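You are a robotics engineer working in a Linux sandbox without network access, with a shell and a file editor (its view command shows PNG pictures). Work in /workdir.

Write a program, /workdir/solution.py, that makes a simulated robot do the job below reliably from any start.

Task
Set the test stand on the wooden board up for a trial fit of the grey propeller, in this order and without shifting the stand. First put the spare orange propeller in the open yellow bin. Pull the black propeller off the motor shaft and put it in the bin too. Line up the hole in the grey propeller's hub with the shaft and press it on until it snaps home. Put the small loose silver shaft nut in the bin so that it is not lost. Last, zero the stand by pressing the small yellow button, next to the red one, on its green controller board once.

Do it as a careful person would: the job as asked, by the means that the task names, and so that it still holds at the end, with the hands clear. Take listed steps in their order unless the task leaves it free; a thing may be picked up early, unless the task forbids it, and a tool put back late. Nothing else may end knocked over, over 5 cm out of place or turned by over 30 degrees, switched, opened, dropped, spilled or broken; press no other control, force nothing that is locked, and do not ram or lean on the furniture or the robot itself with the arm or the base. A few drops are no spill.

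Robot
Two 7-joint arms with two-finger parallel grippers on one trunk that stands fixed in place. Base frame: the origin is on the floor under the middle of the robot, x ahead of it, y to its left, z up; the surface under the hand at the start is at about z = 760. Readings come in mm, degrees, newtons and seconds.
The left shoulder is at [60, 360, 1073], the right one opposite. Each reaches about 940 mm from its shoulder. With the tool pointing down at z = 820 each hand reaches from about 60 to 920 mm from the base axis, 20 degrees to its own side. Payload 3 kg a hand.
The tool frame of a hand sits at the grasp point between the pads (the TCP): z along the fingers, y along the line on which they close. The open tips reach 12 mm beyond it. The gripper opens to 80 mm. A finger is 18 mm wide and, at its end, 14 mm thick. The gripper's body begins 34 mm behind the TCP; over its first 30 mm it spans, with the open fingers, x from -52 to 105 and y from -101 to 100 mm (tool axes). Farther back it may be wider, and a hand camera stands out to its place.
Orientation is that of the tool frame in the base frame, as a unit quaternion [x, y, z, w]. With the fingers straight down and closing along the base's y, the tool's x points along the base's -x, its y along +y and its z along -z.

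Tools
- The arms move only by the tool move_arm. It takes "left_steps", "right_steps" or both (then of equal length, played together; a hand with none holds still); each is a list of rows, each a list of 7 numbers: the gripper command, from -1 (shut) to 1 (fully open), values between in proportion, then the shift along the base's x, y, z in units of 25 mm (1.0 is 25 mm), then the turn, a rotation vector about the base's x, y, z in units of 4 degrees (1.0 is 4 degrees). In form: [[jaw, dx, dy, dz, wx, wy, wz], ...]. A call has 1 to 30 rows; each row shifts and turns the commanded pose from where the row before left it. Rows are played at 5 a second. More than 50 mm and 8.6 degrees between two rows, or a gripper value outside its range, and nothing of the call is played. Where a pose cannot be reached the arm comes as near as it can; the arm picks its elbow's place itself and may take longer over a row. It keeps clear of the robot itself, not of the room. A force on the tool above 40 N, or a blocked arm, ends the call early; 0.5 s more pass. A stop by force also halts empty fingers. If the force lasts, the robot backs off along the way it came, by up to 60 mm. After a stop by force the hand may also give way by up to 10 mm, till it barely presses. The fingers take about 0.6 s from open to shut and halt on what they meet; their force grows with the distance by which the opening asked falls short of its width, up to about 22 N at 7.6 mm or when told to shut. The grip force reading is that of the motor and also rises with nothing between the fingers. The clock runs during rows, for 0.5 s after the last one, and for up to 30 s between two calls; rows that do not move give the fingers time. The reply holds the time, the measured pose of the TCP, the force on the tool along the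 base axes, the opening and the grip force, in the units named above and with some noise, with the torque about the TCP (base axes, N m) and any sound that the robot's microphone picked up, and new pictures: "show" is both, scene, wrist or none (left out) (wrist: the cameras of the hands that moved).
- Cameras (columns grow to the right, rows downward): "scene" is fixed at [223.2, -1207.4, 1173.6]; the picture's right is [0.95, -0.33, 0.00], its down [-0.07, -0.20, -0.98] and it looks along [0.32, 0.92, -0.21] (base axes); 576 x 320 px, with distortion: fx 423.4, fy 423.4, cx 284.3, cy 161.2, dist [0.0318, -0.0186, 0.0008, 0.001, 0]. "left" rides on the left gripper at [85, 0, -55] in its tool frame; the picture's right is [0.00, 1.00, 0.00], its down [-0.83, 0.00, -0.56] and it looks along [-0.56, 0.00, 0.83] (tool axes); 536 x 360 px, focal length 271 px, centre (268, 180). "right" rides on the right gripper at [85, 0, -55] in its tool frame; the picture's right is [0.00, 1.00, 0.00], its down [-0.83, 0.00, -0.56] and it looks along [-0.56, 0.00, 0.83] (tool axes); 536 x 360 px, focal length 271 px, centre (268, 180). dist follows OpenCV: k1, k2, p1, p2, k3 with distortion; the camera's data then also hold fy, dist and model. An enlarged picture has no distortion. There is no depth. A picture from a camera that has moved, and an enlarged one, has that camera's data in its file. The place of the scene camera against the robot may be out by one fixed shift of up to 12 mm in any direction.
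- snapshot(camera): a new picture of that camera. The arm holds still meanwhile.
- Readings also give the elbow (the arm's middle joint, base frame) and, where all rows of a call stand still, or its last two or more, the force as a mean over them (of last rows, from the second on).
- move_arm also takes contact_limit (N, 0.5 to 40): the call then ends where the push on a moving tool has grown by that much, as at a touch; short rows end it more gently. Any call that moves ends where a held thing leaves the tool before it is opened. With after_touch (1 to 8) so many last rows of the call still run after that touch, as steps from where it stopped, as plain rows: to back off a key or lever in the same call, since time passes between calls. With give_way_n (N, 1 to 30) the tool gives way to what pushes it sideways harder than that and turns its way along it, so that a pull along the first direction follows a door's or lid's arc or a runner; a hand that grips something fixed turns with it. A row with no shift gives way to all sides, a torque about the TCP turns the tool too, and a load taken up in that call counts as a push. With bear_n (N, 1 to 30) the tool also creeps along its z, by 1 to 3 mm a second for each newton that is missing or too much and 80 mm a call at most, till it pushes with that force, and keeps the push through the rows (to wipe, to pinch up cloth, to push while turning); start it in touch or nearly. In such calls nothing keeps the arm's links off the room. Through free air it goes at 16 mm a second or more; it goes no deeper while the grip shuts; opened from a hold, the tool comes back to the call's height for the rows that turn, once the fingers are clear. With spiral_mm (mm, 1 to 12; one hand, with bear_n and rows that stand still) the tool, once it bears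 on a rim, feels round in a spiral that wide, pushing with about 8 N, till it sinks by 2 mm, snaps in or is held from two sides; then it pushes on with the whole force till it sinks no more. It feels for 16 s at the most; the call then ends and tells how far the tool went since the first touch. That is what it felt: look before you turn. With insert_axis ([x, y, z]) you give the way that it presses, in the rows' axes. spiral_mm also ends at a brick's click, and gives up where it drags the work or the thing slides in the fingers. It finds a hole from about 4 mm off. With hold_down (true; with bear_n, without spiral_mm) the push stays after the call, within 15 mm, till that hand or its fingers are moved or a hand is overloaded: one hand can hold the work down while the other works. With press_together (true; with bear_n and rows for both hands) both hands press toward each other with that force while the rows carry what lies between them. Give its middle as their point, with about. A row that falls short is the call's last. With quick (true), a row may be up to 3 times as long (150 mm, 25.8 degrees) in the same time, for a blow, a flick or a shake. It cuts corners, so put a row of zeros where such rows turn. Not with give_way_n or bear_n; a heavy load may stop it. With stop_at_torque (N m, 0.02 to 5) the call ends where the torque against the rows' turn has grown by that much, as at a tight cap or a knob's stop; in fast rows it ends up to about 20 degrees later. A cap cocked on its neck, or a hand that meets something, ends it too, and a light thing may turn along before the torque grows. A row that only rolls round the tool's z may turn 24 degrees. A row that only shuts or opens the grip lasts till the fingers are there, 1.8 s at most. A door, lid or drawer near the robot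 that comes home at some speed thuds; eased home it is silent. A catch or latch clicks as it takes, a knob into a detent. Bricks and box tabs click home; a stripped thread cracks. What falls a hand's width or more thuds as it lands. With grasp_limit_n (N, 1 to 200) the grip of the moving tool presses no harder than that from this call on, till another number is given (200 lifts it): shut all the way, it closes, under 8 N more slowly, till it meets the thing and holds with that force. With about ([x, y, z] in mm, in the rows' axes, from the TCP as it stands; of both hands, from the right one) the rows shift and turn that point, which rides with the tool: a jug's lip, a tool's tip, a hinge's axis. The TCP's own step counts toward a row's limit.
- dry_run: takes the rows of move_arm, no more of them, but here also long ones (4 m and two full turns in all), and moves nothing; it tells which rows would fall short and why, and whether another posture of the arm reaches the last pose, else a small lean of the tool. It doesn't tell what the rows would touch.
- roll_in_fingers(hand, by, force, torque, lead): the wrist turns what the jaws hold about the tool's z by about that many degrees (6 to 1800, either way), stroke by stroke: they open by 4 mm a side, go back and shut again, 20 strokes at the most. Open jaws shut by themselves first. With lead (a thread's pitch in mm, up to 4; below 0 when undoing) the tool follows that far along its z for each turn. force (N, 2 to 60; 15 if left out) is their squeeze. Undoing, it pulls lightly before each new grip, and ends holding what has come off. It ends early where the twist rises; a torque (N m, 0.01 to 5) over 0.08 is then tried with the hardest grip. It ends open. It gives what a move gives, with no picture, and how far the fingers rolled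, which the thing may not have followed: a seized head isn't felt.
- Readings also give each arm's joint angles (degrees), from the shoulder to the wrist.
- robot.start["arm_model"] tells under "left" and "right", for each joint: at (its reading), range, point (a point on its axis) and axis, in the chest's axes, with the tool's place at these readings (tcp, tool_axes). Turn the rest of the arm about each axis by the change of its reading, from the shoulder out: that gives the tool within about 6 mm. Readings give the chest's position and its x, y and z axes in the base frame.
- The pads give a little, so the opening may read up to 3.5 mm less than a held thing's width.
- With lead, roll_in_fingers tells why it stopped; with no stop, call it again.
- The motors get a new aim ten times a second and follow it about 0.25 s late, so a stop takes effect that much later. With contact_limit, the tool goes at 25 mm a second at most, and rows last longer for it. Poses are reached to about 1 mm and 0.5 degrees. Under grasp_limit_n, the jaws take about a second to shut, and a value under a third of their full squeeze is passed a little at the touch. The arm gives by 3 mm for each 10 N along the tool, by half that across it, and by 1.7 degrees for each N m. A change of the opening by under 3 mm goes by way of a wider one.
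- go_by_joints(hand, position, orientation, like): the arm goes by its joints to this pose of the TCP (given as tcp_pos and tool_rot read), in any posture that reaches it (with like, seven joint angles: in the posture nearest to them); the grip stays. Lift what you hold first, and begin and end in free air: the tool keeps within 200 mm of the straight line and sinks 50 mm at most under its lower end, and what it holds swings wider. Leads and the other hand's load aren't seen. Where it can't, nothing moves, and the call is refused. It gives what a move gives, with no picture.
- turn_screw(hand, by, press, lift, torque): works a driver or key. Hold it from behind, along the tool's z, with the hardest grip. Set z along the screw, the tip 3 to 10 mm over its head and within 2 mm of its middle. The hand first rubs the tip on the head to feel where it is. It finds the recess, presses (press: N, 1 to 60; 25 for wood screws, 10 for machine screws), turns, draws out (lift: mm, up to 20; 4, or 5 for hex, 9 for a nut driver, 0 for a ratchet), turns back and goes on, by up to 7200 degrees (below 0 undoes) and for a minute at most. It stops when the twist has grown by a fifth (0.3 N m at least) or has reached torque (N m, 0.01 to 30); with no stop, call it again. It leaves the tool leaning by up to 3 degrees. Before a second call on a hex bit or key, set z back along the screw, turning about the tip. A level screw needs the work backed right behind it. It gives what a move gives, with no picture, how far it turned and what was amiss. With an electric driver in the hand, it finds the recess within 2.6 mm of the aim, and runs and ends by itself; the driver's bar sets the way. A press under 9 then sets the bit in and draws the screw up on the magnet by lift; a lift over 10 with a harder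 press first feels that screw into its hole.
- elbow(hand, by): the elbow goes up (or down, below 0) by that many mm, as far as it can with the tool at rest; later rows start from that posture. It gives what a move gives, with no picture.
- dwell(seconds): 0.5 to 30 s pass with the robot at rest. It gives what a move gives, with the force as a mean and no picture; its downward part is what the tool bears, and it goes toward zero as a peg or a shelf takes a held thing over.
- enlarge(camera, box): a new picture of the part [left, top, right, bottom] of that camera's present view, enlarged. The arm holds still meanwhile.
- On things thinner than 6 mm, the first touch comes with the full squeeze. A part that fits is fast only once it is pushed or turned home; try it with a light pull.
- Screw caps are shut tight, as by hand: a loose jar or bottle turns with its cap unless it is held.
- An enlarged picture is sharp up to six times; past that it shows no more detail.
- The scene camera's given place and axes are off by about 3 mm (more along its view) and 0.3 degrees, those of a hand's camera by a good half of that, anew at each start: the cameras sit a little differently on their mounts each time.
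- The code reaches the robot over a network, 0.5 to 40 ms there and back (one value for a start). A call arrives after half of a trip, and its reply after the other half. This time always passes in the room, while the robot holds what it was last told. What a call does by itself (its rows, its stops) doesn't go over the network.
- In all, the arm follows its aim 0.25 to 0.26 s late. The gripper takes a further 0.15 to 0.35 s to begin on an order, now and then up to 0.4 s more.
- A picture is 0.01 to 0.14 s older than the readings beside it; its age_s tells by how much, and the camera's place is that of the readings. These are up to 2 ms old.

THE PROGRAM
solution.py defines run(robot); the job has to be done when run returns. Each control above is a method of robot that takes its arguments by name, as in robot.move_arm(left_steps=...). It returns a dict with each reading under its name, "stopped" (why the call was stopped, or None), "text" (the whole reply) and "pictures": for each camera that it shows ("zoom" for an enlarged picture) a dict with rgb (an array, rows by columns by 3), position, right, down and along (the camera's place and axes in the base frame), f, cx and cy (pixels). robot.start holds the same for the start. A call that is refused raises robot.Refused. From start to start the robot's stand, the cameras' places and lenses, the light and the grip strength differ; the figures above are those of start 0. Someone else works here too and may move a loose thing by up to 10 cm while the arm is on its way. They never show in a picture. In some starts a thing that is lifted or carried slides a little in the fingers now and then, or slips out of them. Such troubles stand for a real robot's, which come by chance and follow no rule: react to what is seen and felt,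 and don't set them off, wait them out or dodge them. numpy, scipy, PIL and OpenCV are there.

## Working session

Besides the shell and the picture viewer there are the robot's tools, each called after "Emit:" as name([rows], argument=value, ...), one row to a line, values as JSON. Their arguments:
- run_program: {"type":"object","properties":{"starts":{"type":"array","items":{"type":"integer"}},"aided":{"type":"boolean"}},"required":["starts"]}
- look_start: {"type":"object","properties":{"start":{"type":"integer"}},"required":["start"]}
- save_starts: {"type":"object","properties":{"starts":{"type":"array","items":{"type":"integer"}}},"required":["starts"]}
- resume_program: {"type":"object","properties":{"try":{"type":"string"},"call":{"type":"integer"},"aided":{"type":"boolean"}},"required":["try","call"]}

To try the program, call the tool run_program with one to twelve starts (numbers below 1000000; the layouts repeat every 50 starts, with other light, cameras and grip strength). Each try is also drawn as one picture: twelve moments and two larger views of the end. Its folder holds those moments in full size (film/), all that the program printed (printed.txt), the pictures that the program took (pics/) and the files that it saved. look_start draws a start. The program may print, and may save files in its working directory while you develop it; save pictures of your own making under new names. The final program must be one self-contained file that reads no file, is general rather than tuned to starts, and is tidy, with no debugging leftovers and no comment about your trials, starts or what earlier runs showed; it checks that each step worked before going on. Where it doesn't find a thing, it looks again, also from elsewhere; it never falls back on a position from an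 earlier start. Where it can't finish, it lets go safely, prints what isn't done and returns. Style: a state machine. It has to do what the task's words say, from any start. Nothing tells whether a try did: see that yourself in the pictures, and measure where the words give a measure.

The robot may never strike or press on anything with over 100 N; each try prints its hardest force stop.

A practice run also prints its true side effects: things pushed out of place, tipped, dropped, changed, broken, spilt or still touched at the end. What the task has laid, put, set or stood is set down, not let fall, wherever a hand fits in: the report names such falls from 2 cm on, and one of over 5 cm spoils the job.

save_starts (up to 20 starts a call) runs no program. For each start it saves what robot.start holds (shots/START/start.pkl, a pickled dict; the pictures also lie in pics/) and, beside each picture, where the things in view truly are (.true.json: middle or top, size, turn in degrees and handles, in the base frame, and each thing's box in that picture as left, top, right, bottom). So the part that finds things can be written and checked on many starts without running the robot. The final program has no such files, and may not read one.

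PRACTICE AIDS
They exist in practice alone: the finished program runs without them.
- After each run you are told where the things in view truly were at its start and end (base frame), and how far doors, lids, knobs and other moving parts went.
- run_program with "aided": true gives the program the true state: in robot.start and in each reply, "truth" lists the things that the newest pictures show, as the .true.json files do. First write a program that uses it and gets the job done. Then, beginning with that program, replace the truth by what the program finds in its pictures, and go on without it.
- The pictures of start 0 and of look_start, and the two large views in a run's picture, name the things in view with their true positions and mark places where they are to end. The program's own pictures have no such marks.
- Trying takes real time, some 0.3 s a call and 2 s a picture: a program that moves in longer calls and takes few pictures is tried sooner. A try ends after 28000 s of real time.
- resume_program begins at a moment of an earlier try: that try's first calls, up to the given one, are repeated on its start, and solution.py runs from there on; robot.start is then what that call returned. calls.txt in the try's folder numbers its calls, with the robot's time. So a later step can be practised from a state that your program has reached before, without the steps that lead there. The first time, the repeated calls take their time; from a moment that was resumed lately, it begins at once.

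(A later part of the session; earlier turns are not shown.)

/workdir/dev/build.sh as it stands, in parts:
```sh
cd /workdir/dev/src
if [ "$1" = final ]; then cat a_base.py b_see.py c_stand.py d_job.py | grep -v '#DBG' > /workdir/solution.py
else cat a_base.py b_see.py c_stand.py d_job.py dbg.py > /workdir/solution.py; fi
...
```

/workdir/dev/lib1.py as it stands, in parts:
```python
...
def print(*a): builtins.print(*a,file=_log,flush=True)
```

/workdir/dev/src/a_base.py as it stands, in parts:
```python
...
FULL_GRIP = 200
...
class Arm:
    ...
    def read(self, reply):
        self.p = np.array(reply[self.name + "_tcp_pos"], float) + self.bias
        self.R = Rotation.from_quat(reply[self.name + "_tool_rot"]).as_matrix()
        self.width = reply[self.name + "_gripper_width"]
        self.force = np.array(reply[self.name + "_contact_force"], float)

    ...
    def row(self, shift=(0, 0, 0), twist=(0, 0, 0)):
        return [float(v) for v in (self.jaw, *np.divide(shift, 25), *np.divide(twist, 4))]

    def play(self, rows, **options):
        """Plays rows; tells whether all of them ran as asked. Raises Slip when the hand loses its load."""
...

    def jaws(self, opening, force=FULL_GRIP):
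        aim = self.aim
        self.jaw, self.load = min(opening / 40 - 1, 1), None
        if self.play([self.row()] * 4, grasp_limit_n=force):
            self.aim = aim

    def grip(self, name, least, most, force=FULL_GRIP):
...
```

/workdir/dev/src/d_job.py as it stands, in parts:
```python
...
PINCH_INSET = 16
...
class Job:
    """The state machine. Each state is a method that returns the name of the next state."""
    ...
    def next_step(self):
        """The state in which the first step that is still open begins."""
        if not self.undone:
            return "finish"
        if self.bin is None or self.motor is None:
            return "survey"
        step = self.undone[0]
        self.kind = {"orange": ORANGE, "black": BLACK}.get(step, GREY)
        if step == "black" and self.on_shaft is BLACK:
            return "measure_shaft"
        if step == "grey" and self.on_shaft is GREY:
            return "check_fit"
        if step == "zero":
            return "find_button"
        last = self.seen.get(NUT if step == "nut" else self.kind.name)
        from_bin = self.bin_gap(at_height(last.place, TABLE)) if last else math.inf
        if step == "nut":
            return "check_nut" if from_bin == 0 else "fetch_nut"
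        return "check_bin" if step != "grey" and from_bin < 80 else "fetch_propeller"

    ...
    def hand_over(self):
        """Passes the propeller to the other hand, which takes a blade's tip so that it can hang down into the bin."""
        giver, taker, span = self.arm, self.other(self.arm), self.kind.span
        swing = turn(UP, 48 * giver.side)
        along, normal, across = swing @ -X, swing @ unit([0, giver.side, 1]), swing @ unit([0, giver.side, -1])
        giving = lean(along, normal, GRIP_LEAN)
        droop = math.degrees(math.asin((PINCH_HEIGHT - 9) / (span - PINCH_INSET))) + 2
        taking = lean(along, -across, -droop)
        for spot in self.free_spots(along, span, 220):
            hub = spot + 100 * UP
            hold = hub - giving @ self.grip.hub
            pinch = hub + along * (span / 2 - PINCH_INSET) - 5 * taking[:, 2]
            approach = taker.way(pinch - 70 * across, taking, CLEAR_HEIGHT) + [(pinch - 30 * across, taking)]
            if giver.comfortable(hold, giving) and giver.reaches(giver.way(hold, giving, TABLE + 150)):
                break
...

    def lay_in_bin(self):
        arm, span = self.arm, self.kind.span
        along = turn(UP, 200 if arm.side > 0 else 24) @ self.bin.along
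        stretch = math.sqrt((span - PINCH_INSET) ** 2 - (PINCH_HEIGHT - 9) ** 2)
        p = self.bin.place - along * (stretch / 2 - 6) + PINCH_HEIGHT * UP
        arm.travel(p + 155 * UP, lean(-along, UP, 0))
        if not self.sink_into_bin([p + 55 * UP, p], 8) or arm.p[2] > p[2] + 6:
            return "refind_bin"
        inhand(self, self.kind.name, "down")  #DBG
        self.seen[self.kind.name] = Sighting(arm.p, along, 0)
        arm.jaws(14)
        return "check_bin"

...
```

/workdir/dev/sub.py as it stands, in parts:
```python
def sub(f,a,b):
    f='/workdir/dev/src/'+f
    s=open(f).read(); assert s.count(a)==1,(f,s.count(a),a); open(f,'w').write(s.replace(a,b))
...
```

```bash
cd /workdir; cat dev/src/b_see.py
```

```text
# ---------------------------------------------------------------- loose things

@dataclass(frozen=True)
class Propeller:
    name: str
    span: float
    chord: float
    shade: tuple


ORANGE = Propeller("orange propeller", 178, 18.6, (1.72, 0.56, 0.66))
GREY = Propeller("grey propeller", 203, 16.6, (1.78, 0.04, 0.04))
BLACK = Propeller("black propeller", 215, 18.0, (1.36, 0.06, 0.06))
HUB_RADIUS, HUB_LENGTH, HOLE_RADIUS = 6.9, 9.0, 2.55
NUT_RADIUS, NUT_LENGTH = 5.0, 13.0
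# Places along the nut's axis and its radius there.
NUT_PROFILE = [(-6.4, 5.0), (-5.6, 5.0), (-2.4, 4.5), (1.5, 3.8), (4.3, 2.7), (5.8, 1.5), (6.4, 0.5)]
NUT_DIP = 26  # of its axis, when it rests on its cone
BIN_LENGTH, BIN_WIDTH, BIN_HEIGHT = 235.0, 150.0, 125.0


@dataclass
class Sighting:
    """Where a thing lies, the direction of its length and how well it matched."""
    place: np.ndarray
    along: np.ndarray
    score: float


def shades(rgb):
    """Brightness, red over green and green over blue, all as logarithms."""
    logs = np.log(rgb.astype(np.float32) + 8)
    return np.dstack([0.35 * logs.mean(axis=2), logs[..., 0] - logs[..., 1], logs[..., 1] - logs[..., 2]])


def magnitude(image):
    return np.sqrt(np.einsum("...k,...k", image, image))


def summit(scores):
    """The best score of a map, with its column and row to a fraction of a cell."""
    _, best, _, (column, row) = cv2.minMaxLoc(scores)
    padded = np.pad(scores, 1, mode="reflect")
    lines = padded[row + 1, column:column + 3], padded[row:row + 3, column + 1]
    dx, dy = ((c - a) / max(4 * b - 2 * a - 2 * c, 1e-9) for a, b, c in lines)
    return best, column + dx, row + dy


def match(plan, image, template):
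    """Slides a template over an image that is centred on the plan; gives the best mean product and its place."""
    template = (template / np.abs(template).sum()).astype(np.float32)
    scores = cv2.matchTemplate(image.astype(np.float32), template, cv2.TM_CCORR)
    score, column, row = summit(scores)
    return score, plan.point(plan.half + column - scores.shape[1] // 2, plan.half + row - scores.shape[0] // 2)


def peaks(scores, least, apart):
    """Local maxima of a map as (score, column, row), best first."""
    top = (scores >= cv2.dilate(scores, np.ones((apart, apart)))) & (scores > least)
    return sorted(((scores[row, column], column, row) for row, column in np.argwhere(top)), reverse=True)


def distinct(sightings, apart, count):
    """The best few sightings that lie apart from each other."""
    kept = []
    for sighting in sorted(sightings, key=lambda s: -s.score):
        if len(kept) < count and all(length(sighting.place - other.place) > apart for other in kept):
            kept.append(sighting)
    return kept


def blade_edges(kind, roll):
    """Points and normals of the blades' four edges, seen from above with the propeller rolled about its length."""
    share, stations = np.linspace(0.14, 0.95, 18), [0.1, 0.2, 0.3, 0.5, 0.7, 0.9, 1.0]
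    middle = np.interp(share, stations, [0, 0.4, 1, 1.9, 1.1, -0.8, -1.4]) * -cos(roll)
    half = np.interp(share, stations, [0.36, 0.45, 0.71, 1, 0.97, 0.67, 0.2]) * kind.chord / 2
    pitch = np.interp(share, [0.3, 1], [0.6, 0.18])
    halves = {end: np.maximum(half * abs(cos(roll) - end * sin(roll) * pitch), 1) for end in (1, -1)}
    points = np.array([end * (share * kind.span / 2 + 1j * (middle + side * halves[end]))
                       for end in halves for side in (1, -1)])
    return points, 1j * np.exp(1j * np.angle(np.gradient(points, axis=1)))


class Edges(Plan):
    """A plan of the table with the direction of its edges, however faint. Its places are complex numbers."""

    def __init__(self, view, middle, reach, step):
        super().__init__(view, at_height(middle, TABLE + 6), reach, step)
        self.shade = shades(self.rgb)
        smooth = cv2.GaussianBlur(np.log(self.rgb + 8), (0, 0), 1.15)
        slope = cv2.Sobel(smooth, -1, 1, 0) + 1j * cv2.Sobel(smooth, -1, 0, 1)
        energy = (np.abs(slope) ** 2).mean(axis=2)
        faint = 0.0045 + 0.03 * cv2.dilate(energy, np.ones((9, 9)))
        self.normals = (slope ** 2).mean(axis=2) / (energy + faint) * self.seen  # at twice their angle

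    @cached_property
    def hubs(self):
        """How much each place looks like a hub with its bore."""
        around = (np.arange(-14, 15) + 1j * np.arange(-14, 15)[:, None]) * self.step
        rings = sum(np.exp(-(np.abs(around) - radius) ** 2) for radius in (HUB_RADIUS, HOLE_RADIUS))
        rings = rings / rings.sum() * np.exp(2j * np.angle(around))
        return sum(cv2.filter2D(part(self.normals), -1, part(rings)) for part in (np.real, np.imag))

    def flat(self, point):
        return complex(*(point - self.middle)[:2])

    def place(self, flat):
        return self.middle + [flat.real, flat.imag, 0]

    def at(self, image, places):
        rows, columns = (np.rint(part / self.step).astype(int) + self.half for part in (places.imag, places.real))
        return image[rows, columns]

    def fit(self, kind, hubs, angles, roll):
        """The best fit of a propeller among hub places and angles, judged by its hub, its edges and its shade."""
        points, normals = (np.exp(1j * np.radians(angles))[:, None, None] * part for part in blade_edges(kind, roll))
        points = hubs[:, None, None, None] + points
        seen = self.at(self.seen, points)
        agreement = (self.at(self.normals, points) * np.conj(normals) ** 2).real
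        edges = (agreement.sum(axis=-1) + 0.5) / (seen.sum(axis=-1) + 2)
        scores = 0.35 * (edges.mean(axis=-1) + edges.min(axis=-1)) + 0.3 * self.at(self.hubs, hubs)[:, None]
        hub, angle = np.unravel_index(scores.argmax(), scores.shape)
        inside = (points[hub, angle, ::2] + points[hub, angle, 1::2]) / 2
        shown = self.at(self.shade, inside[self.at(self.seen, inside)])
        off_shade = length(np.median(shown, axis=0) - kind.shade) if len(shown) > 10 else 1
        return Sighting(self.place(hubs[hub]), heading(angles[angle]), scores[hub, angle] - 2 * max(off_shade - 0.2, 0))


def find_propeller(view, kind, middle, reach):
    """Tries the propeller's outline on everything that looks like a hub."""
    plan = Edges(view, middle, reach + kind.span / 2 + 8, 0.7)
    hubs = peaks(plan.hubs * (np.hypot(plan.x, plan.y) < reach), 0.12, 11)[:80]
    guesses = [plan.fit(kind, np.array([plan.flat(plan.point(column, row))]), np.arange(180), roll)
               for _, column, row in hubs for roll in (0, 180, 70, -70)]
    shifts = (np.arange(-3, 4) + 1j * np.arange(-3, 4)[:, None]).ravel() * plan.step
    fits = [plan.fit(kind, plan.flat(guess.place) + shifts, bearing(guess.along) + np.arange(-2, 2.1, 0.5), roll)
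            for guess in distinct(guesses, 4, 4) for roll in (0, 180, 35, -35, 70, -70)]
    best = max(fits, key=lambda fit: fit.score, default=None)
    if best is None or best.score < 0.47:
        return None
    contrast, hole = find_hole(view, best.place + 3 * UP, UP, 3)
    if contrast > 0.15:
        best.place = hole - 3 * UP
    return best


def find_hole(view, middle, normal, reach):
    """The dark bore in a light hub's face near middle, and its contrast."""
    ex = unit(np.cross(normal, view.axes[1]))
    plan = Plan(view, middle, reach + HUB_RADIUS, 0.2, ex, np.cross(normal, ex))
    radius = np.hypot(plan.x, plan.y)[int(reach * 5):-int(reach * 5), int(reach * 5):-int(reach * 5)]
    bore, face = radius < HOLE_RADIUS, (radius > HOLE_RADIUS) & (radius < HUB_RADIUS - 2)
    return match(plan, np.log(plan.rgb.mean(axis=2) + 8), face / face.sum() - bore / bore.sum())


def fit_hub(view, middle, axes):
    """Fits the rim and both ends of the bore to a held hub, seen a little from the side of its first axis.

    The axes run along the blades, across them and out of the hub's face. Gives the shift from
    middle along them, the tilt about the second one, and how clearly the weakest edge shows.
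    """
    light = np.log(view.rgb.mean(axis=2, dtype=np.float32) + 8)

    def edge(centres, radius, angles, blur):
        smooth = cv2.GaussianBlur(light, (0, 0), blur)
        slope = np.dstack([cv2.Sobel(smooth, -1, 1, 0), cv2.Sobel(smooth, -1, 0, 1)]) * blur
        ring = np.column_stack([np.cos(np.radians(angles)), np.sin(np.radians(angles))]) @ axes[:2]
        pixels = view.pixel(centres[:, None] + radius * ring)
        normals = pixels - view.pixel(centres[:, None])
        across = (cv2.remap(slope, pixels.astype(np.float32), None, cv2.INTER_LINEAR) * normals).sum(axis=2)
        across = np.abs(across) / magnitude(normals)
        return (across / (across + 0.6)).mean(axis=1)

    face = expected = middle + axes[2] * HUB_LENGTH / 2
    sight = unit(face - view.origin)
    for counts, steps, blur in (((32, 5, 4), (0.25, 0.25, 2), 2.5), ((5, 5, 8), (0.06, 0.06, 0.3), 1.2)):
        ticks = [np.arange(-count, count + 1) * step for count, step in zip(counts, steps)]
        faces = face + np.stack(np.meshgrid(*ticks), -1).reshape(-1, 3) @ np.array([axes[0], axes[1], sight])
        bore = edge(faces, HOLE_RADIUS, np.arange(0, 360, 10), blur)
        rim = edge(faces, HUB_RADIUS, np.r_[-40:41:8, 120:241:6], blur)
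        best = np.argmax(bore + rim)
        face = faces[best]
    note("face", axes @ (face - expected), bore[best], rim[best])  #DBG
    depth = (face - expected) @ axes[2]
    if abs(depth) < 2.5:  # less than the picture tells about depth
        face = face - sight * depth / (sight @ axes[2])
    tilts = np.arange(-5, 14, 0.25)
    outward = np.column_stack([np.sin(np.radians(tilts)), 0 * tilts, np.cos(np.radians(tilts))]) @ axes
    far_end = edge(face - outward * HUB_LENGTH, HOLE_RADIUS, np.arange(150, 211, 5), 1.2)
    tilt = np.argmax(far_end)
    shift = axes @ (face - outward[tilt] * HUB_LENGTH / 2 - middle)
    return shift, tilts[tilt], min(bore[best], rim[best], far_end[tilt] - 0.25)


def blobs(mask):
    """Outlines of a mask's regions, largest first."""
    contours, _ = cv2.findContours(mask.astype(np.uint8), cv2.RETR_EXTERNAL, cv2.CHAIN_APPROX_NONE)
    return sorted(contours, key=cv2.contourArea, reverse=True)


def is_yellow(rgb):
    _, red, green = np.moveaxis(shades(rgb), 2, 0)
    return (green - red > 0.34) & (red > -0.12) & (red < 0.36)


def yellow_regions(rgb, seen):
    """Outlines of the yellow regions, largest first and without the small ones."""
    regions = blobs(cv2.morphologyEx((is_yellow(rgb) & seen).astype(np.uint8), cv2.MORPH_OPEN, np.ones((3, 3))))
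    return [region for region in regions if cv2.contourArea(region) >= 0.03 * cv2.contourArea(regions[0])]


def find_bin(view, middle, reach):
    """The rectangle round the bin's yellow, at the height of the rim; the score is 1 for a true fit."""
    plan = Plan(view, at_height(middle, TABLE + BIN_HEIGHT), reach, 1)
    outline, *others = yellow_regions(plan.rgb, plan.seen) or [None]
    if outline is None or cv2.contourArea(cv2.convexHull(outline)) < 0.2 * BIN_LENGTH * BIN_WIDTH:
        return None
    for region in others:
        joined = np.vstack([outline, region])
        if all(np.sort(cv2.minAreaRect(joined)[1]) < [BIN_WIDTH + 15, BIN_LENGTH + 15]):
            outline = joined
    centre, size, angle = cv2.minAreaRect(outline)
    along = heading(angle if size[0] > size[1] else angle + 90)
    misfit = max(abs(max(size) - BIN_LENGTH), abs(min(size) - BIN_WIDTH))
    return Sighting(at_height(plan.point(*centre), TABLE), along if along @ X > 0 else -along, 1 - misfit / 100)


def bin_has_moved(view, box):
    """Whether the bin's outline fits a picture from close by clearly better somewhere else."""
    regions = yellow_regions(view.rgb, view.clear > 0)
    if not regions:
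        return True
    pixels = np.argwhere(view.clear[::10, ::10]) * 10
    yellow = cv2.fillConvexPoly(np.zeros_like(view.clear), cv2.convexHull(np.vstack(regions)), 1)[tuple(pixels.T)] > 0
    ways = np.column_stack([(pixels[:, ::-1] - view.centre) / view.f, np.ones(len(pixels))]) @ view.axes
    drops = view.origin[2] - TABLE - np.linspace(0, BIN_HEIGHT, 8)
    hits = view.origin + drops[:, None, None] * ways / np.maximum(-ways[:, 2:], 0.01) - box.place
    ahead, aside = hits @ box.along, hits @ np.cross(UP, box.along)

    def misfit(x, y):
        inside = (np.abs(ahead - x) < BIN_LENGTH / 2) & (np.abs(aside - y) < BIN_WIDTH / 2)
        return np.mean(yellow != inside.any(axis=0))

    fits = [(misfit(x, y), math.hypot(x, y) > 15) for x in range(-120, 121, 10) for y in range(-120, 121, 10)]
    note("bin misfit", min(fit for fit, far in fits if far), min(fit for fit, far in fits if not far))  #DBG
    return min(fit for fit, far in fits if far) < min(fit for fit, far in fits if not far) - 0.015


def background(plan):
    """The shades of a plan without its small things."""
    rgb = np.clip(plan.rgb, 0, 255).astype(np.uint8)
    coarse = cv2.resize(rgb, None, fx=0.25, fy=0.25, interpolation=cv2.INTER_AREA)
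    return shades(cv2.resize(cv2.medianBlur(coarse, 15), plan.rgb.shape[1::-1]))


def propeller_in_bin(view, kind, box):
    """Whether enough that is redder or darker than the yellow shows between the bin's walls."""
    plan = Plan(view, box.place + 15 * UP, BIN_LENGTH / 2, 1, box.along, np.cross(UP, box.along))
    change = shades(plan.rgb) - background(plan)
    shows = change[..., 1] > 0.25 if kind is ORANGE else change[..., 0] < -0.22
    floor = plan.seen & (np.abs(plan.x) < BIN_LENGTH / 2 - 25) & (np.abs(plan.y) < BIN_WIDTH / 2 - 10)
    return (shows & floor).sum() > 500


def find_specks(view, middle, reach):
    """Small things that lie alone on the table: they have edges in all directions, and few are round them."""
    plan = Plan(view, at_height(middle, TABLE + NUT_RADIUS), reach + 25, 1)
    smooth, seen = cv2.GaussianBlur(shades(plan.rgb), (0, 0), 1), cv2.erode(plan.seen.astype(np.uint8), np.ones((7, 7)))
    dx, dy = cv2.Sobel(smooth, -1, 1, 0), cv2.Sobel(smooth, -1, 0, 1)
    xx, xy, yy = (cv2.GaussianBlur(product.sum(axis=2) * seen, (0, 0), 5) for product in (dx * dx, dx * dy, dy * dy))
    weaker, stronger = (np.sqrt(np.maximum((xx + yy) / 2 + sign * np.hypot((xx - yy) / 2, xy), 0)) for sign in (-1, 1))
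    ring = (np.abs(np.hypot(*np.mgrid[-23:24, -23:24]) - 19.5) < 3.5).astype(np.float32)
    around = cv2.filter2D(stronger, -1, ring / ring.sum())
    alone = (weaker - around) / (weaker + around + 0.1) * (np.hypot(plan.x, plan.y) < reach)
    return [Sighting(plan.point(column, row), X, score) for score, column, row in peaks(alone, 0.05, 15)]


def nut_outline(axis, sight):
    """Points on the nut's outline and the normals there, as they fall on the table along a line of sight."""
    ring = np.array([heading(angle) for angle in range(0, 360, 15)]) @ frame(axis, np.cross(axis, sight + X)).T
    body = np.vstack([ahead * axis + radius * ring for ahead, radius in NUT_PROFILE])
    hull = cv2.convexHull((body - body[:, 2:] * sight / sight[2])[:, :2].astype(np.float32))[:, 0] @ [1, 1j]
    hull = np.append(hull, hull[0])
    way = np.append(0, np.cumsum(np.abs(np.diff(hull))))
    points = np.interp(np.linspace(0, way[-1], 48, endpoint=False), way, hull)
    return points, 1j * np.exp(1j * np.angle(np.roll(points, -1) - np.roll(points, 1)))


def fit_nut(view, place):
    """The best fit of the nut near a place: lying, on its cone or upright. Being shiny, it is judged by edges alone."""
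    plan = Edges(view, place, 35, 0.3)
    places = (np.arange(-8.4, 8.5, 0.6) + 1j * np.arange(-8.4, 8.5, 0.6)[:, None]).ravel()
    fits = []
    for angle, dip in [(0, -90), *itertools.product(range(0, 360, 10), (0, NUT_DIP))]:
        points, normals = nut_outline(heading(angle) * cos(dip) - UP * sin(dip), plan.middle - view.origin)
        agreement = (plan.at(plan.normals, places[:, None] + points) * np.conj(normals) ** 2).real
        sectors = agreement.reshape(-1, 6, 8).mean(axis=2)
        scores = 0.7 * sectors.mean(axis=1) + 0.3 * sectors.min(axis=1)
        fits.append(Sighting(plan.place(places[scores.argmax()]), heading(angle), scores.max()))
    return max(fits, key=lambda fit: fit.score)
```

```bash
cd /workdir; cat dev/t_drop.py; for d in runs/051_*; do echo $d; ls $d | tr '\n' ' '; echo; break; done; grep -il "let fall" runs/05*/* 2>/dev/null | head -20; grep -n "contact_limit': 8" runs/051_start113/log.txt | cut -c1-150
```

```text
import random
def run(robot):
    job=Job(robot)
    seed=int(abs(robot.start['left_tcp_pos'][0]*10+robot.start['pictures']['left']['rgb'].sum()))+SEED
    rnd=random.Random(seed)
    TN={NUT:'spinner nut'}
    plan={ORANGE.name:[rnd.uniform(60,900) for _ in range(N_OR)],BLACK.name:[rnd.uniform(40,330) for _ in range(N_BL)],GREY.name:[rnd.uniform(130,480) for _ in range(N_GR)],NUT:[rnd.uniform(40,700) for _ in range(N_NUT)]}
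    st={'d':0,'n':0}
    play=Arm.play; grip=Arm.grip
    def g(self,name,*a,**o):
        if not job.other(self).load: st['d']=0
        return grip(self,name,*a,**o)
    def spy(self,rows,**o):
        name=self.load
        if name and plan[name] and not o and not job.other(self).load:
            for i,r in enumerate(rows):
                st['d']+=25*length(r[1:4])
                if st['d']>plan[name][0]:
                    d=plan[name].pop(0); st['d']=0
                    self.load=None; w=(self.width+5)/40-1
                    play(self,rows[:i]+[[w]+r[1:] for r in rows[i:i+3]]+[[w]+[0]*6]*3)
                    note('INDUCED',name,'%.0f'%d,self.p); st['pending']=name
                    raise Slip(name,self.p)
        return play(self,rows,**o)
    Arm.play=spy; Arm.grip=g
    rec=Job.recover
    def recover(self):
        nxt=rec(self)
        name=st.pop('pending',None)
        if name:
            p=at_height(self.seen[name].place,TABLE); st['n']+=1
            v=self.overhead(p,420); keep('d%d_wide'%st['n'],v)
            t=truth(robot.snapshot(camera=self.arm.name),TN.get(name,name))
            note('LANDED',st['n'],name,t and (t['centre'],t['yaw'],t['tilt'],t['foot_top_z']))
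            pickle.dump((name,p,t),open('d%d_true.pkl'%st['n'],'wb'))
            if t:
                v=self.overhead(np.array(t['centre']),250)
                if v: keep('d%d_close'%st['n'],v)
        return nxt
    Job.recover=recover
    views=Job.table_views
    def few(self,hint):
        for k,x in enumerate(views(self,hint)):
            if hint is not None and k>1: return
            yield x
    Job.table_views=few
    state,troubles='survey',0
    while state!='finish' and job.undone[0]!='zero':
        step=job.undone[0]; note('>>>>',state,step)
        try: state=getattr(job,state)()
        except (Trouble,robot.Refused) as tr:
            note('TROUBLE',state,tr)
            if isinstance(tr,Slip): job.seen[tr.thing]=Sighting(tr.place,X,0)
            else: troubles+=1; print(state,tr)
            state='recover'
            if troubles>1:
                print('GAVE UP',step); job.undone.pop(0)
        if step not in job.undone: troubles=0
    for a in job.arms: a.park()
SEED=0;N_OR=1;N_BL=2;N_GR=2;N_NUT=2
runs/051_start107
calls.txt film film.png log.txt pics printed.txt solution.py 
64:125 left 22 [508.1 253.4 909.7] F [ 0.2 -0.1  0.1] w 1.7 J [  22    1   -9  145    1   34 -147]   {'contact_limit': 8}
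66:128 left 12 [509.6 252.7 855.3] F [0.5 0.3 2.1] w 1.7 J [  22   10   -8  144    4   26 -149]   {'contact_limit': 8}
102:184 right 21 [373.6 196.9 910.5] F [-0.5 -0.8 -0.1] w 1.1 J [ 40  28  23 106 -14  48  45]   {'contact_limit': 8}
104:188 right 12 [372.7 196.3 855.9] F [0.5 0.1 0.1] w 1.1 J [ 41  34  21 107 -17  42  47]   {'contact_limit': 8}
```

```bash
cd /workdir; for d in runs/049_* runs/051_*; do echo -n "$d: "; grep "contact_limit': 8" $d/log.txt | awk '{print}' | sed 's/\[ */[/g' | awk '$6+0<870 {printf "%s z=%s F=%s %s %s w=%s | ", $2, $6, $8,$9,$10,$12}'; echo; done; cat runs/051_start113/printed.txt
```

```text
runs/049_start101: right z=855.6] F=[-0.3 0.4 2.3] w=0.6 | 
runs/049_start102: left z=855.8] F=[1.5 0.8 2. w=w | right z=855.9] F=[-0.5 0.1 2.5] w=1.2 | 
runs/049_start103: left z=856.2] F=[1.3 0.5 2. w=w | right z=855.4] F=[-0.9 0.2 1.3] w=0.8 | 
runs/049_start104: left z=856.8] F=[1.9 0.6 1.2] w=0.9 | right z=856.2] F=[0.1 -0.6 0.7] w=1.0 | 
runs/049_start105: left z=856. F=F [2.8 0.3 w=w | right z=855.3] F=[-0.7 -0.4 1.9] w=0.8 | 
runs/049_start106: left z=857.3] F=[1.7 0.5 1.9] w=1.5 | right z=855.1] F=[0.8 0.1 0.2] w=1.0 | 
runs/049_start44: left z=854. F=F [0.7 0.5 w=] | right z=856. F=F [-1. -0.1 w=w | 
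runs/049_start45: left z=855.3] F=[1.7 0.9 2.5] w=1.0 | right z=853.9] F=[-0.7 0.3 0.3] w=1.0 | 
runs/049_start46: left z=856.7] F=[0.2 0.3 1.9] w=1.0 | right z=855.5] F=[0.3 -0.6 0.9] w=0.8 | 
runs/049_start47: left z=855.5] F=[1.6 0.5 1.3] w=1.2 | right z=856.7] F=[0.3 -0.8 0.7] w=1.2 | 
runs/049_start48: left z=856.8] F=[1.2 1. 2.4] w=1.2 | right z=856.2] F=[-0.9 -0.5 1.1] w=1.3 | 
runs/049_start49: left z=856.7] F=[2. 0.8 2.3] w=1.1 | right z=856.1] F=[-0.2 -0.3 1.8] w=0.9 | 
runs/051_start107: left z=855.9] F=[2.1 0.7 2.2] w=1.0 | right z=855.1] F=[0.2 0.1 0.3] w=1.0 | 
runs/051_start108: left z=856. F=F [1.9 -0.6 w=w | right z=855.2] F=[-1.3 0.3 1.3] w=1.1 | 
runs/051_start109: left z=855.4] F=[0.3 -1.3 -0.3] w=1.2 | right z=855.5] F=[-0.4 0.1 1.2] w=1.3 | 
runs/051_start110: left z=856.9] F=[1.3 0.7 3. w=w | right z=854.3] F=[0.2 -0.2 2. w=w | 
runs/051_start111: left z=856.4] F=[1.3 1.3 2.5] w=1.1 | right z=855.3] F=[-0.4 0. 1.5] w=1.1 | 
runs/051_start112: left z=856.4] F=[0.1 0.1 0.1] w=1.5 | right z=855.4] F=[-0.5 -0.7 0.8] w=0.9 | 
runs/051_start113: left z=855.3] F=[0.5 0.3 2.1] w=1.7 | right z=855.9] F=[0.5 0.1 0.1] w=1.1 | 
runs/051_start114: left z=855.5] F=[0. -0.6 0. w=w | right z=855.5] F=[-0.6 0. 1. w=w | 
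runs/051_start115: left z=855.7] F=[-0.3 0.7 1.4] w=1.0 | right z=855.1] F=[-0.5 -0.9 1.8] w=0.7 | 
runs/051_start116: left z=855.8] F=[1.2 -0.1 1. w=w | right z=855.1] F=[0.9 0.4 0.4] w=1.2 | 
runs/051_start117: left z=856.1] F=[-0.3 0.4 1.5] w=1.3 | right z=855.9] F=[-0.5 1. 1. w=w | 
runs/051_start118: left z=855.6] F=[1.7 0.9 2.2] w=1.4 | right z=856.2] F=[-0.7 -0.1 1.5] w=1.1 | 
fetch_propeller: the fingers missed the orange propeller
All steps are done.
```

```bash
cd /workdir; cp -r dev/src dev/src_ctx8; python3 - <<'E'
exec(open('/workdir/dev/sub.py').read())
sub('d_job.py',"(span - PINCH_INSET))) + 2","(span - PINCH_INSET))) + 4")
sub('d_job.py',"""    def lay_in_bin(self):
""","""    def lay_in_bin(self):
        \"\"\"Stands the hanging tip on the bin's floor, and tips the hand on to keep it there while the fingers open.\"\"\"
""")
sub('d_job.py',"""        arm.jaws(14)
        return "check_bin\"""","""        arm.jaws(14, twist=0.8 * arm.R[:, 1])
        return "check_bin\"""")
sub('a_base.py',"""    def jaws(self, opening, force=FULL_GRIP):
        aim = self.aim
        self.jaw, self.load = min(opening / 40 - 1, 1), None
        if self.play([self.row()] * 4, grasp_limit_n=force):
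            self.aim = aim
""","""    def jaws(self, opening, force=FULL_GRIP, twist=(0, 0, 0)):
        aim = self.aim
        self.jaw, self.load = min(opening / 40 - 1, 1), None
        if self.play([self.row(twist=twist)] * 4, grasp_limit_n=force) and not any(twist):
            self.aim = aim
""")
E
bash dev/build.sh; cat >> solution.py <<'E'


def run(robot):
    job = Job(robot)
    job.undone = ["orange", "black"]
    job.run()
E
python3 -c "import ast;ast.parse(open('solution.py').read())"
```

```text
1588 /workdir/solution.py
```

Emit:
run_program(starts=[107,109,112,113,114,116])

```text
start 107: the program ran to its end; ended at 196 s after 109 calls; force stops 0; side effects: none; picture: runs/052_start107/film.png
truly, at the start (base frame, mm): orange propeller middle [500.0, -220.0, 765.0], turned -90.0 degrees; parts bin middle [500.0, 230.0, 822.0], turned -90.0 degrees; motor bell middle [777.0, -63.0, 874.0], turned to 0.0 degrees (shut 0.0, open 360.0); black propeller middle [761.0, -47.0, 874.0], turned -134.0 degrees; spinner nut middle [593.0, -120.0, 765.0], turned -90.0 degrees; pliers middle [735.0, 267.0, 768.0], turned -8.0 degrees; plug adapter middle [731.0, 396.0, 764.0], turned -75.0 degrees; grey propeller middle [530.0, 0.0, 765.0], turned 0.0 degrees
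truly, at the end (base frame, mm): orange propeller middle [525.0, 202.0, 769.0], turned 28.0 degrees; parts bin middle [496.0, 228.0, 822.0], turned -90.0 degrees; motor bell middle [777.0, -63.0, 874.0], turned to -0.9 degrees (shut 0.0, open 360.0); black propeller middle [487.0, 231.0, 769.0], turned 158.0 degrees; spinner nut middle [593.0, -120.0, 765.0], turned -90.0 degrees; marker pen middle [410.0, -400.0, 769.0], turned -90.0 degrees; 4 mm hex key middle [680.0, -415.0, 762.0], turned -70.0 degrees; small battery middle [735.0, -530.0, 778.0], turned 178.0 degrees; cell key middle [719.0, -662.0, 783.0], slid to -0.0 (shut 0.0, open 2.0); cell checker middle [732.0, -661.0, 773.0], turned -82.0 degrees
truly, parts that move: motor bell turns from 0 (shut) to 360 (open) degrees: 0 at the start, -0.9 to 0 on the way, -0.9 at the end; cell key slides from 0 (shut) to 2 (open) mm: -0 at the start, -0 to -0 on the way, -0 at the end; zero button slides from 0 (shut) to 1 (open) mm: -0 at the start, -0 to -0 on the way, -0 at the end
All steps are done.

start 109: the program ran to its end; ended at 192 s after 107 calls; force stops 0; side effects: none; picture: runs/052_start109/film.png
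truly, at the start (base frame, mm): orange propeller middle [450.0, -220.0, 765.0], turned -90.0 degrees; parts bin middle [450.0, 230.0, 822.0], turned -90.0 degrees; motor bell middle [727.0, -63.0, 874.0], turned to 0.0 degrees (shut 0.0, open 360.0); black propeller middle [711.0, -47.0, 874.0], turned -134.0 degrees; spinner nut middle [543.0, -120.0, 765.0], turned -90.0 degrees; pliers middle [685.0, 267.0, 768.0], turned -8.0 degrees; big battery middle [730.0, -180.0, 781.0], turned 148.0 degrees; 4 mm hex key middle [630.0, -415.0, 762.0], turned -70.0 degrees; plug adapter middle [681.0, 396.0, 764.0], turned -75.0 degrees
truly, at the end (base frame, mm): orange propeller middle [480.0, 223.0, 769.0], turned 33.0 degrees; parts bin middle [448.0, 229.0, 822.0], turned -90.0 degrees; motor bell middle [727.0, -63.0, 874.0], turned to -1.3 degrees (shut 0.0, open 360.0); black propeller middle [439.0, 233.0, 769.0], turned 161.0 degrees; spinner nut middle [543.0, -120.0, 765.0], turned -90.0 degrees; marker pen middle [360.0, -400.0, 769.0], turned -90.0 degrees; 4 mm hex key middle [630.0, -415.0, 762.0], turned -70.0 degrees; small battery middle [685.0, -530.0, 778.0], turned 178.0 degrees; cell key middle [669.0, -662.0, 783.0], slid to -0.0 (shut 0.0, open 2.0); cell checker middle [682.0, -661.0, 773.0], turned -82.0 degrees; plug adapter middle [681.0, 396.0, 764.0], turned -75.0 degrees; battery lead middle [778.0, -556.0, 774.0]; battery lead middle [779.0, -549.0, 774.0]
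truly, parts that move: motor bell turns from 0 (shut) to 360 (open) degrees: 0 at the start, -1.3 to 0 on the way, -1.3 at the end; cell key slides from 0 (shut) to 2 (open) mm: -0 at the start, -0 to -0 on the way, -0 at the end
All steps are done.

start 112: the program ran to its end; ended at 198 s after 111 calls; force stops 0; side effects: none; picture: runs/052_start112/film.png
truly, at the start (base frame, mm): orange propeller middle [550.0, -270.0, 765.0], turned -90.0 degrees; parts bin middle [550.0, 180.0, 822.0], turned -90.0 degrees; motor bell middle [827.0, -113.0, 874.0], turned to 0.0 degrees (shut 0.0, open 360.0); black propeller middle [811.0, -97.0, 874.0], turned -134.0 degrees; spinner nut middle [643.0, -170.0, 765.0], turned -90.0 degrees; grey propeller middle [580.0, -50.0, 765.0], turned 0.0 degrees; marker pen middle [460.0, -450.0, 769.0], turned -90.0 degrees; pliers middle [785.0, 217.0, 768.0], turned -8.0 degrees
truly, at the end (base frame, mm): orange propeller middle [568.0, 185.0, 769.0], turned 24.0 degrees; parts bin middle [548.0, 179.0, 822.0], turned -90.0 degrees; motor bell middle [827.0, -113.0, 874.0], turned to -0.5 degrees (shut 0.0, open 360.0); black propeller middle [534.0, 189.0, 772.0], turned -172.0 degrees; spinner nut middle [643.0, -170.0, 765.0], turned -90.0 degrees; marker pen middle [460.0, -450.0, 769.0], turned -90.0 degrees; 4 mm hex key middle [730.0, -465.0, 762.0], turned -70.0 degrees; small battery middle [785.0, -580.0, 778.0], turned 178.0 degrees
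truly, parts that move: motor bell turns from 0 (shut) to 360 (open) degrees: 0 at the start, -0.5 to 0 on the way, -0.5 at the end; zero button slides from 0 (shut) to 1 (open) mm: -0 at the start, -0 to -0 on the way, -0 at the end
All steps are done.

start 113: the program ran to its end; ended at 185 s after 104 calls; force stops 0; side effects: none; picture: runs/052_start113/film.png
truly, at the start (base frame, mm): orange propeller middle [450.0, -220.0, 765.0], turned -90.0 degrees; parts bin middle [450.0, 230.0, 822.0], turned -90.0 degrees; motor bell middle [727.0, -63.0, 874.0], turned to 0.0 degrees (shut 0.0, open 360.0); black propeller middle [711.0, -47.0, 874.0], turned -134.0 degrees; spinner nut middle [543.0, -120.0, 765.0], turned -90.0 degrees; pliers middle [685.0, 267.0, 768.0], turned -8.0 degrees; marker pen middle [360.0, -400.0, 769.0], turned -90.0 degrees
truly, at the end (base frame, mm): orange propeller middle [477.0, 220.0, 769.0], turned 36.0 degrees; parts bin middle [450.0, 230.0, 822.0], turned -90.0 degrees; motor bell middle [727.0, -63.0, 874.0], turned to -0.5 degrees (shut 0.0, open 360.0); black propeller middle [439.0, 240.0, 769.0], turned 162.0 degrees; spinner nut middle [543.0, -120.0, 765.0], turned -90.0 degrees; marker pen middle [360.0, -400.0, 769.0], turned -90.0 degrees; 4 mm hex key middle [630.0, -415.0, 762.0], turned -70.0 degrees; small battery middle [685.0, -530.0, 778.0], turned 178.0 degrees; cell key middle [669.0, -662.0, 783.0], slid to -0.0 (shut 0.0, open 2.0); solder reel middle [655.0, 685.0, 779.0], turned -90.0 degrees; cell checker middle [682.0, -661.0, 773.0], turned -82.0 degrees; plug adapter middle [681.0, 396.0, 764.0], turned -75.0 degrees; battery lead middle [778.0, -556.0, 774.0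]; battery lead middle [779.0, -549.0, 774.0]
truly, parts that move: motor bell turns from 0 (shut) to 360 (open) degrees: 0 at the start, -0.5 to 0 on the way, -0.5 at the end; cell key slides from 0 (shut) to 2 (open) mm: -0 at the start, -0 to -0 on the way, -0 at the end
All steps are done.

start 114: the program ran to its end; ended at 184 s after 100 calls; force stops 0; side effects: orange propeller was let fall 4 cm into its place; picture: runs/052_start114/film.png
truly, at the start (base frame, mm): orange propeller middle [500.0, -270.0, 765.0], turned -90.0 degrees; parts bin middle [500.0, 180.0, 822.0], turned -90.0 degrees; motor bell middle [777.0, -113.0, 874.0], turned to 0.0 degrees (shut 0.0, open 360.0); black propeller middle [761.0, -97.0, 874.0], turned -134.0 degrees; spinner nut middle [593.0, -170.0, 765.0], turned -90.0 degrees; pliers middle [735.0, 217.0, 768.0], turned -8.0 degrees; grey propeller middle [530.0, -50.0, 765.0], turned 0.0 degrees; plug adapter middle [731.0, 347.0, 764.0], turned -75.0 degrees
truly, at the end (base frame, mm): orange propeller middle [524.0, 171.0, 769.0], turned 36.0 degrees; parts bin middle [500.0, 180.0, 822.0], turned -90.0 degrees; motor bell middle [777.0, -113.0, 874.0], turned to -0.5 degrees (shut 0.0, open 360.0); black propeller middle [493.0, 184.0, 769.0], turned 154.0 degrees; spinner nut middle [593.0, -170.0, 765.0], turned -90.0 degrees; marker pen middle [410.0, -450.0, 769.0], turned -90.0 degrees; 4 mm hex key middle [680.0, -465.0, 762.0], turned -70.0 degrees; solder reel middle [705.0, 635.0, 779.0], turned -90.0 degrees; small battery middle [735.0, -580.0, 778.0], turned 178.0 degrees; cell key middle [719.0, -712.0, 783.0], slid to -0.0 (shut 0.0, open 2.0); cell checker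 middle [732.0, -710.0, 773.0], turned -82.0 degrees
truly, parts that move: motor bell turns from 0 (shut) to 360 (open) degrees: 0 at the start, -0.5 to 0 on the way, -0.5 at the end; cell key slides from 0 (shut) to 2 (open) mm: -0 at the start, -0 to -0 on the way, -0 at the end
All steps are done.

start 116: the program ran to its end; ended at 186 s after 100 calls; force stops 0; side effects: orange propeller was let fall 4 cm into its place; picture: runs/052_start116/film.png
truly, at the start (base frame, mm): orange propeller middle [550.0, -270.0, 765.0], turned -90.0 degrees; parts bin middle [550.0, 180.0, 822.0], turned -90.0 degrees; motor bell middle [827.0, -113.0, 874.0], turned to 0.0 degrees (shut 0.0, open 360.0); black propeller middle [811.0, -97.0, 874.0], turned -134.0 degrees; spinner nut middle [643.0, -170.0, 765.0], turned -90.0 degrees; pliers middle [785.0, 217.0, 768.0], turned -8.0 degrees; plug adapter middle [781.0, 347.0, 764.0], turned -75.0 degrees; marker pen middle [460.0, -450.0, 769.0], turned -90.0 degrees; grey propeller middle [580.0, -50.0, 765.0], turned 0.0 degrees
truly, at the end (base frame, mm): orange propeller middle [574.0, 177.0, 769.0], turned 31.0 degrees; parts bin middle [549.0, 179.0, 822.0], turned -90.0 degrees; motor bell middle [827.0, -113.0, 874.0], turned to -0.2 degrees (shut 0.0, open 360.0); black propeller middle [539.0, 187.0, 769.0], turned 159.0 degrees; spinner nut middle [643.0, -170.0, 765.0], turned -90.0 degrees; marker pen middle [460.0, -450.0, 769.0], turned -90.0 degrees; 4 mm hex key middle [730.0, -465.0, 762.0], turned -70.0 degrees; solder reel middle [755.0, 635.0, 779.0], turned -90.0 degrees; small battery middle [785.0, -580.0, 778.0], turned 178.0 degrees
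truly, parts that move: motor bell turns from 0 (shut) to 360 (open) degrees: 0 at the start, -0.2 to 0 on the way, -0.2 at the end; zero button slides from 0 (shut) to 1 (open) mm: -0 at the start, -0 to -0 on the way, -0 at the end
All steps are done.
```

```bash
cd /workdir; for d in runs/052_*; do echo "$d: "; grep -A1 "contact_limit': 8" $d/log.txt | sed 's/\[ */[/g; s/J \[.*\]//' | awk '$6+0<870 && $6+0>800' | cut -c1-130; done
```

```text
runs/052_start107: 
122 left 12 [559.1 248.7 856.8] F [2.  0.4 2.6] w 1.1    {'contact_limit': 8}
123 left 4 [559.  249.4 856.1] F [-0.2  0.   0.3] w 14.1    {'grasp_limit_n': 200}
182 right 12 [416.6 192.8 854.8] F [-0.4 -1.6  3.1] w 0.9    {'contact_limit': 8}
184 right 4 [417.2 192.7 855.2] F [-0.4 -0.3  0. ] w 14.0    {'grasp_limit_n': 200}
runs/052_start109: 
118 left 12 [508.9 253.4 856.7] F [2.  0.2 1.9] w 1.5    {'contact_limit': 8}
120 left 4 [508.2 253.1 855.5] F [0.6 0.1 0.5] w 14.4    {'grasp_limit_n': 200}
179 right 12 [371.6 196.1 855.6] F [0.  -0.3  0.8] w 1.3    {'contact_limit': 8}
180 right 4 [371.2 196.1 853.6] F [-0.6 -0.6 -0.1] w 14.2    {'grasp_limit_n': 200}
runs/052_start112: 
120 left 12 [611.3 202.6 856.8] F [1.2 2.4 2.8] w 1.1    {'contact_limit': 8}
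122 left 4 [611.2 201.3 855.4] F [0.2  0.1 -0.1] w 14.2    {'grasp_limit_n': 200}
183 right 13 [471.8 145.  855.6] F [0.5 -0.3  1.5] w 1.1    {'contact_limit': 8}
184 right 4 [473.3 144.5 856.2] F [0.3 -0.6  0.1] w 14.3    {'grasp_limit_n': 200}
runs/052_start113: 
110 left 12 [509.8 254.1 855.9] F [1.5 -0.5  1.1] w 1.1    {'contact_limit': 8}
112 left 4 [510.1 252.9 855. ] F [0.2 -0.5  0.2] w 14.4    {'grasp_limit_n': 200}
171 right 13 [374.3 196.8 855.3] F [0.7 -0.1  1.4] w 1.3    {'contact_limit': 8}
173 right 4 [374.4 197.4 855.6] F [-0.3 -0.9 -0.6] w 14.5    {'grasp_limit_n': 200}
runs/052_start114: 
112 left 12 [558.6 199.5 856. ] F [0.5 0.2 0.7] w 1.1    {'contact_limit': 8}
113 left 4 [558.8 199.1 855.7] F [-0.2  0.4  0.1] w 14.0    {'grasp_limit_n': 200}
169 right 12 [422.7 143.3 854.5] F [-0.2  0.3  0.5] w 0.9    {'contact_limit': 8}
170 right 4 [421.8 143.4 854.7] F [-0.1 -0.7 -0.6] w 14.1    {'grasp_limit_n': 200}
runs/052_start116: 
113 left 12 [607.6 201.2 856.2] F [0.  0.  1.3] w 1.4    {'contact_limit': 8}
115 left 4 [607.3 201.5 855.7] F [-0.5  0.5 -0.2] w 14.6    {'grasp_limit_n': 200}
170 right 12 [472.1 145.4 854.2] F [0.6 0.3 0.3] w 1.5    {'contact_limit': 8}
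172 right 4 [471.8 144.9 854.2] F [-0.8 -0.2  0. ] w 14.2    {'grasp_limit_n': 200}
```

```bash
cd /workdir; grep -n "contact_limit.*8\|grasp_limit" runs/052_start114/calls.txt | cut -c1-150; echo; sed -n 55,68p runs/052_start114/calls.txt | cut -c1-200; echo;  grep -n "contact_limit.*8" runs/052_start116/calls.txt | cut -c1-150
```

```text
55 108.8 s move_arm
56 108.8 s snapshot
57 111.8 s move_arm
58 113.1 s move_arm
59 113.2 s dry_run
60 119.8 s move_arm
61 120.7 s move_arm
62 120.7 s snapshot
63 125.5 s move_arm
64 125.5 s enlarge
65 125.5 s snapshot
66 126.9 s move_arm
67 126.9 s enlarge
68 128.2 s move_arm
```

```bash
cd /workdir; sed -n 52,62p runs/052_start116/calls.txt; cat > dev/t_rel.py <<'E'
import numpy as np
from scipy.spatial.transform import Rotation
def run(robot):
    s=robot.start
    R=Rotation.from_quat(s['left_tool_rot']).as_matrix()
    def tr(tag):
        r=robot.snapshot(camera='left')
        for t in r.get('truth',[]):
            if t['name'].startswith('orange'): print(tag,t['centre'],t['yaw'],t['tilt'],t['foot_top_z'])
    def mv(j,n,tw=0,dz=0,**o):
        r=robot.move_arm(left_steps=[[j,0,0,dz/25,*[float(v) for v in tw*R[:,1]/4]]]*n,**o)
        print(r['left_tcp_pos'],r['left_contact_force'],r['left_gripper_width'],r['left_finger_force'],r['stopped'])
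    print(s['left_tcp_pos'])
    tr('down')
    VARIANT
    tr('after')
    mv(14/40-1,5,0,30)
E
sed 's/VARIANT/mv(-1,3,0,grasp_limit_n=1); tr("loose"); mv(14\/40-1,4,0.8,grasp_limit_n=200)/' dev/t_rel.py > solution.py
```

```text
52 99.5 s go_by_joints
53 105.6 s move_arm
54 105.6 s snapshot
55 110.4 s move_arm
56 110.4 s snapshot
57 113.4 s move_arm
58 114.7 s move_arm
59 114.7 s dry_run
60 121.2 s move_arm
61 122.1 s move_arm
62 122.2 s snapshot
```

Emit:
resume_program(try="052_start114", call=57, aided=true)

```text
start 114: the program ran to its end; ended at 116 s after 6 calls; force stops 0; side effects: orange propeller was let fall 4 cm into its place; picture: runs/053_start114/film.png
truly, at the start (base frame, mm): orange propeller middle [500.0, -270.0, 765.0], turned -90.0 degrees; parts bin middle [500.0, 180.0, 822.0], turned -90.0 degrees; motor bell middle [777.0, -113.0, 874.0], turned to 0.0 degrees (shut 0.0, open 360.0); black propeller middle [761.0, -97.0, 874.0], turned -134.0 degrees; spinner nut middle [593.0, -170.0, 765.0], turned -90.0 degrees; pliers middle [735.0, 217.0, 768.0], turned -8.0 degrees; grey propeller middle [530.0, -50.0, 765.0], turned 0.0 degrees; plug adapter middle [731.0, 347.0, 764.0], turned -75.0 degrees
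truly, at the end (base frame, mm): orange propeller middle [509.0, 173.0, 769.0], turned 22.0 degrees; parts bin middle [500.0, 180.0, 822.0], turned -90.0 degrees; motor bell middle [777.0, -113.0, 874.0], turned to 0.0 degrees (shut 0.0, open 360.0); black propeller middle [761.0, -97.0, 874.0], turned -134.0 degrees; spinner nut middle [593.0, -170.0, 765.0], turned -90.0 degrees; pliers middle [735.0, 217.0, 768.0], turned -8.0 degrees; marker pen middle [410.0, -450.0, 769.0], turned -90.0 degrees; plug adapter middle [731.0, 347.0, 764.0], turned -75.0 degrees; grey propeller middle [530.0, -50.0, 765.0], turned 0.0 degrees; 4 mm hex key middle [680.0, -465.0, 762.0], turned -70.0 degrees; small battery middle [735.0, -580.0, 778.0], turned 178.0 degrees; cell key middle [719.0, -712.0, 783.0], slid to -0.0 (shut 0.0, open 2.0); cross screwdriver middle [870.0, 413.0, 775.0], turned 3.0 degrees; blue power board middle [915.0, 305.0, 764.0], turned -78.0 degrees; cell checker middle [732.0, -710.0, 773.0], turned -82.0 degrees
truly, parts that move: motor bell turns from 0 (shut) to 360 (open) degrees: 0 at the start, 0 to 0 on the way, 0 at the end; cell key slides from 0 (shut) to 2 (open) mm: -0 at the start, -0 to -0 on the way, -0 at the end
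[558.9, 200.3, 856.4]
down [498.0, 179.0, 811.0] 19.0 76 [755.0, 867.0]
[559.0, 200.6, 855.2] [-0.4, 0.2, -0.5] 1.7 3.1 None
loose [498.0, 179.0, 810.0] 19.0 75 [755.0, 865.0]
[558.5, 199.5, 855.3] [0.3, -0.1, 0.8] 13.7 0.0 None
after [509.0, 173.0, 769.0] 22.0 2 [763.0, 775.0]
[558.9, 202.3, 1004.2] [0.2, -0.3, 0.6] 13.7 0.0 None
```

```bash
cd /workdir; sed 's/VARIANT/mv(-1,3,1.0); tr("pressed"); mv(-1,3,1.0); tr("pressed"); mv(14\/40-1,4,0.5,grasp_limit_n=200)/' dev/t_rel.py > solution.py
```

```text
(no output)
```

Emit:
resume_program(try="052_start114", call=57, aided=true)

```text
start 114: the program ran to its end; ended at 117 s after 8 calls; force stops 0; side effects: orange propeller was let fall 4 cm into its place; picture: runs/054_start114/film.png
truly, at the start (base frame, mm): orange propeller middle [500.0, -270.0, 765.0], turned -90.0 degrees; parts bin middle [500.0, 180.0, 822.0], turned -90.0 degrees; motor bell middle [777.0, -113.0, 874.0], turned to 0.0 degrees (shut 0.0, open 360.0); black propeller middle [761.0, -97.0, 874.0], turned -134.0 degrees; spinner nut middle [593.0, -170.0, 765.0], turned -90.0 degrees; pliers middle [735.0, 217.0, 768.0], turned -8.0 degrees; grey propeller middle [530.0, -50.0, 765.0], turned 0.0 degrees; plug adapter middle [731.0, 347.0, 764.0], turned -75.0 degrees
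truly, at the end (base frame, mm): orange propeller middle [524.0, 149.0, 769.0], turned 20.0 degrees; parts bin middle [500.0, 180.0, 822.0], turned -90.0 degrees; motor bell middle [777.0, -113.0, 874.0], turned to 0.0 degrees (shut 0.0, open 360.0); black propeller middle [761.0, -97.0, 874.0], turned -134.0 degrees; spinner nut middle [593.0, -170.0, 765.0], turned -90.0 degrees; pliers middle [735.0, 217.0, 768.0], turned -8.0 degrees; marker pen middle [410.0, -450.0, 769.0], turned -90.0 degrees; plug adapter middle [731.0, 347.0, 764.0], turned -75.0 degrees; grey propeller middle [530.0, -50.0, 765.0], turned 0.0 degrees; 4 mm hex key middle [680.0, -465.0, 762.0], turned -70.0 degrees; small battery middle [735.0, -580.0, 778.0], turned 178.0 degrees; cell key middle [719.0, -712.0, 783.0], slid to -0.0 (shut 0.0, open 2.0); cross screwdriver middle [870.0, 413.0, 775.0], turned 3.0 degrees; blue power board middle [915.0, 305.0, 764.0], turned -78.0 degrees; cell checker middle [732.0, -710.0, 773.0], turned -82.0 degrees
truly, parts that move: motor bell turns from 0 (shut) to 360 (open) degrees: 0 at the start, 0 to 0 on the way, 0 at the end; cell key slides from 0 (shut) to 2 (open) mm: -0 at the start, -0 to -0 on the way, -0 at the end
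[558.9, 200.3, 856.4]
down [498.0, 179.0, 811.0] 19.0 76 [755.0, 867.0]
[558.6, 199.9, 856.6] [-0.4, -0.7, 1.3] 1.4 24.1 None
pressed [498.0, 179.0, 811.0] 19.0 75 [755.0, 867.0]
[558.4, 199.9, 856.3] [1.1, 0.2, 2.3] 1.4 24.6 None
pressed [498.0, 179.0, 810.0] 19.0 75 [755.0, 866.0]
[558.7, 200.2, 856.0] [0.0, 0.2, 0.1] 14.2 0.1 None
after [524.0, 149.0, 769.0] 20.0 175 [761.0, 776.0]
[558.4, 201.8, 1006.9] [0.9, 0.7, 0.4] 14.2 0.0 None
```

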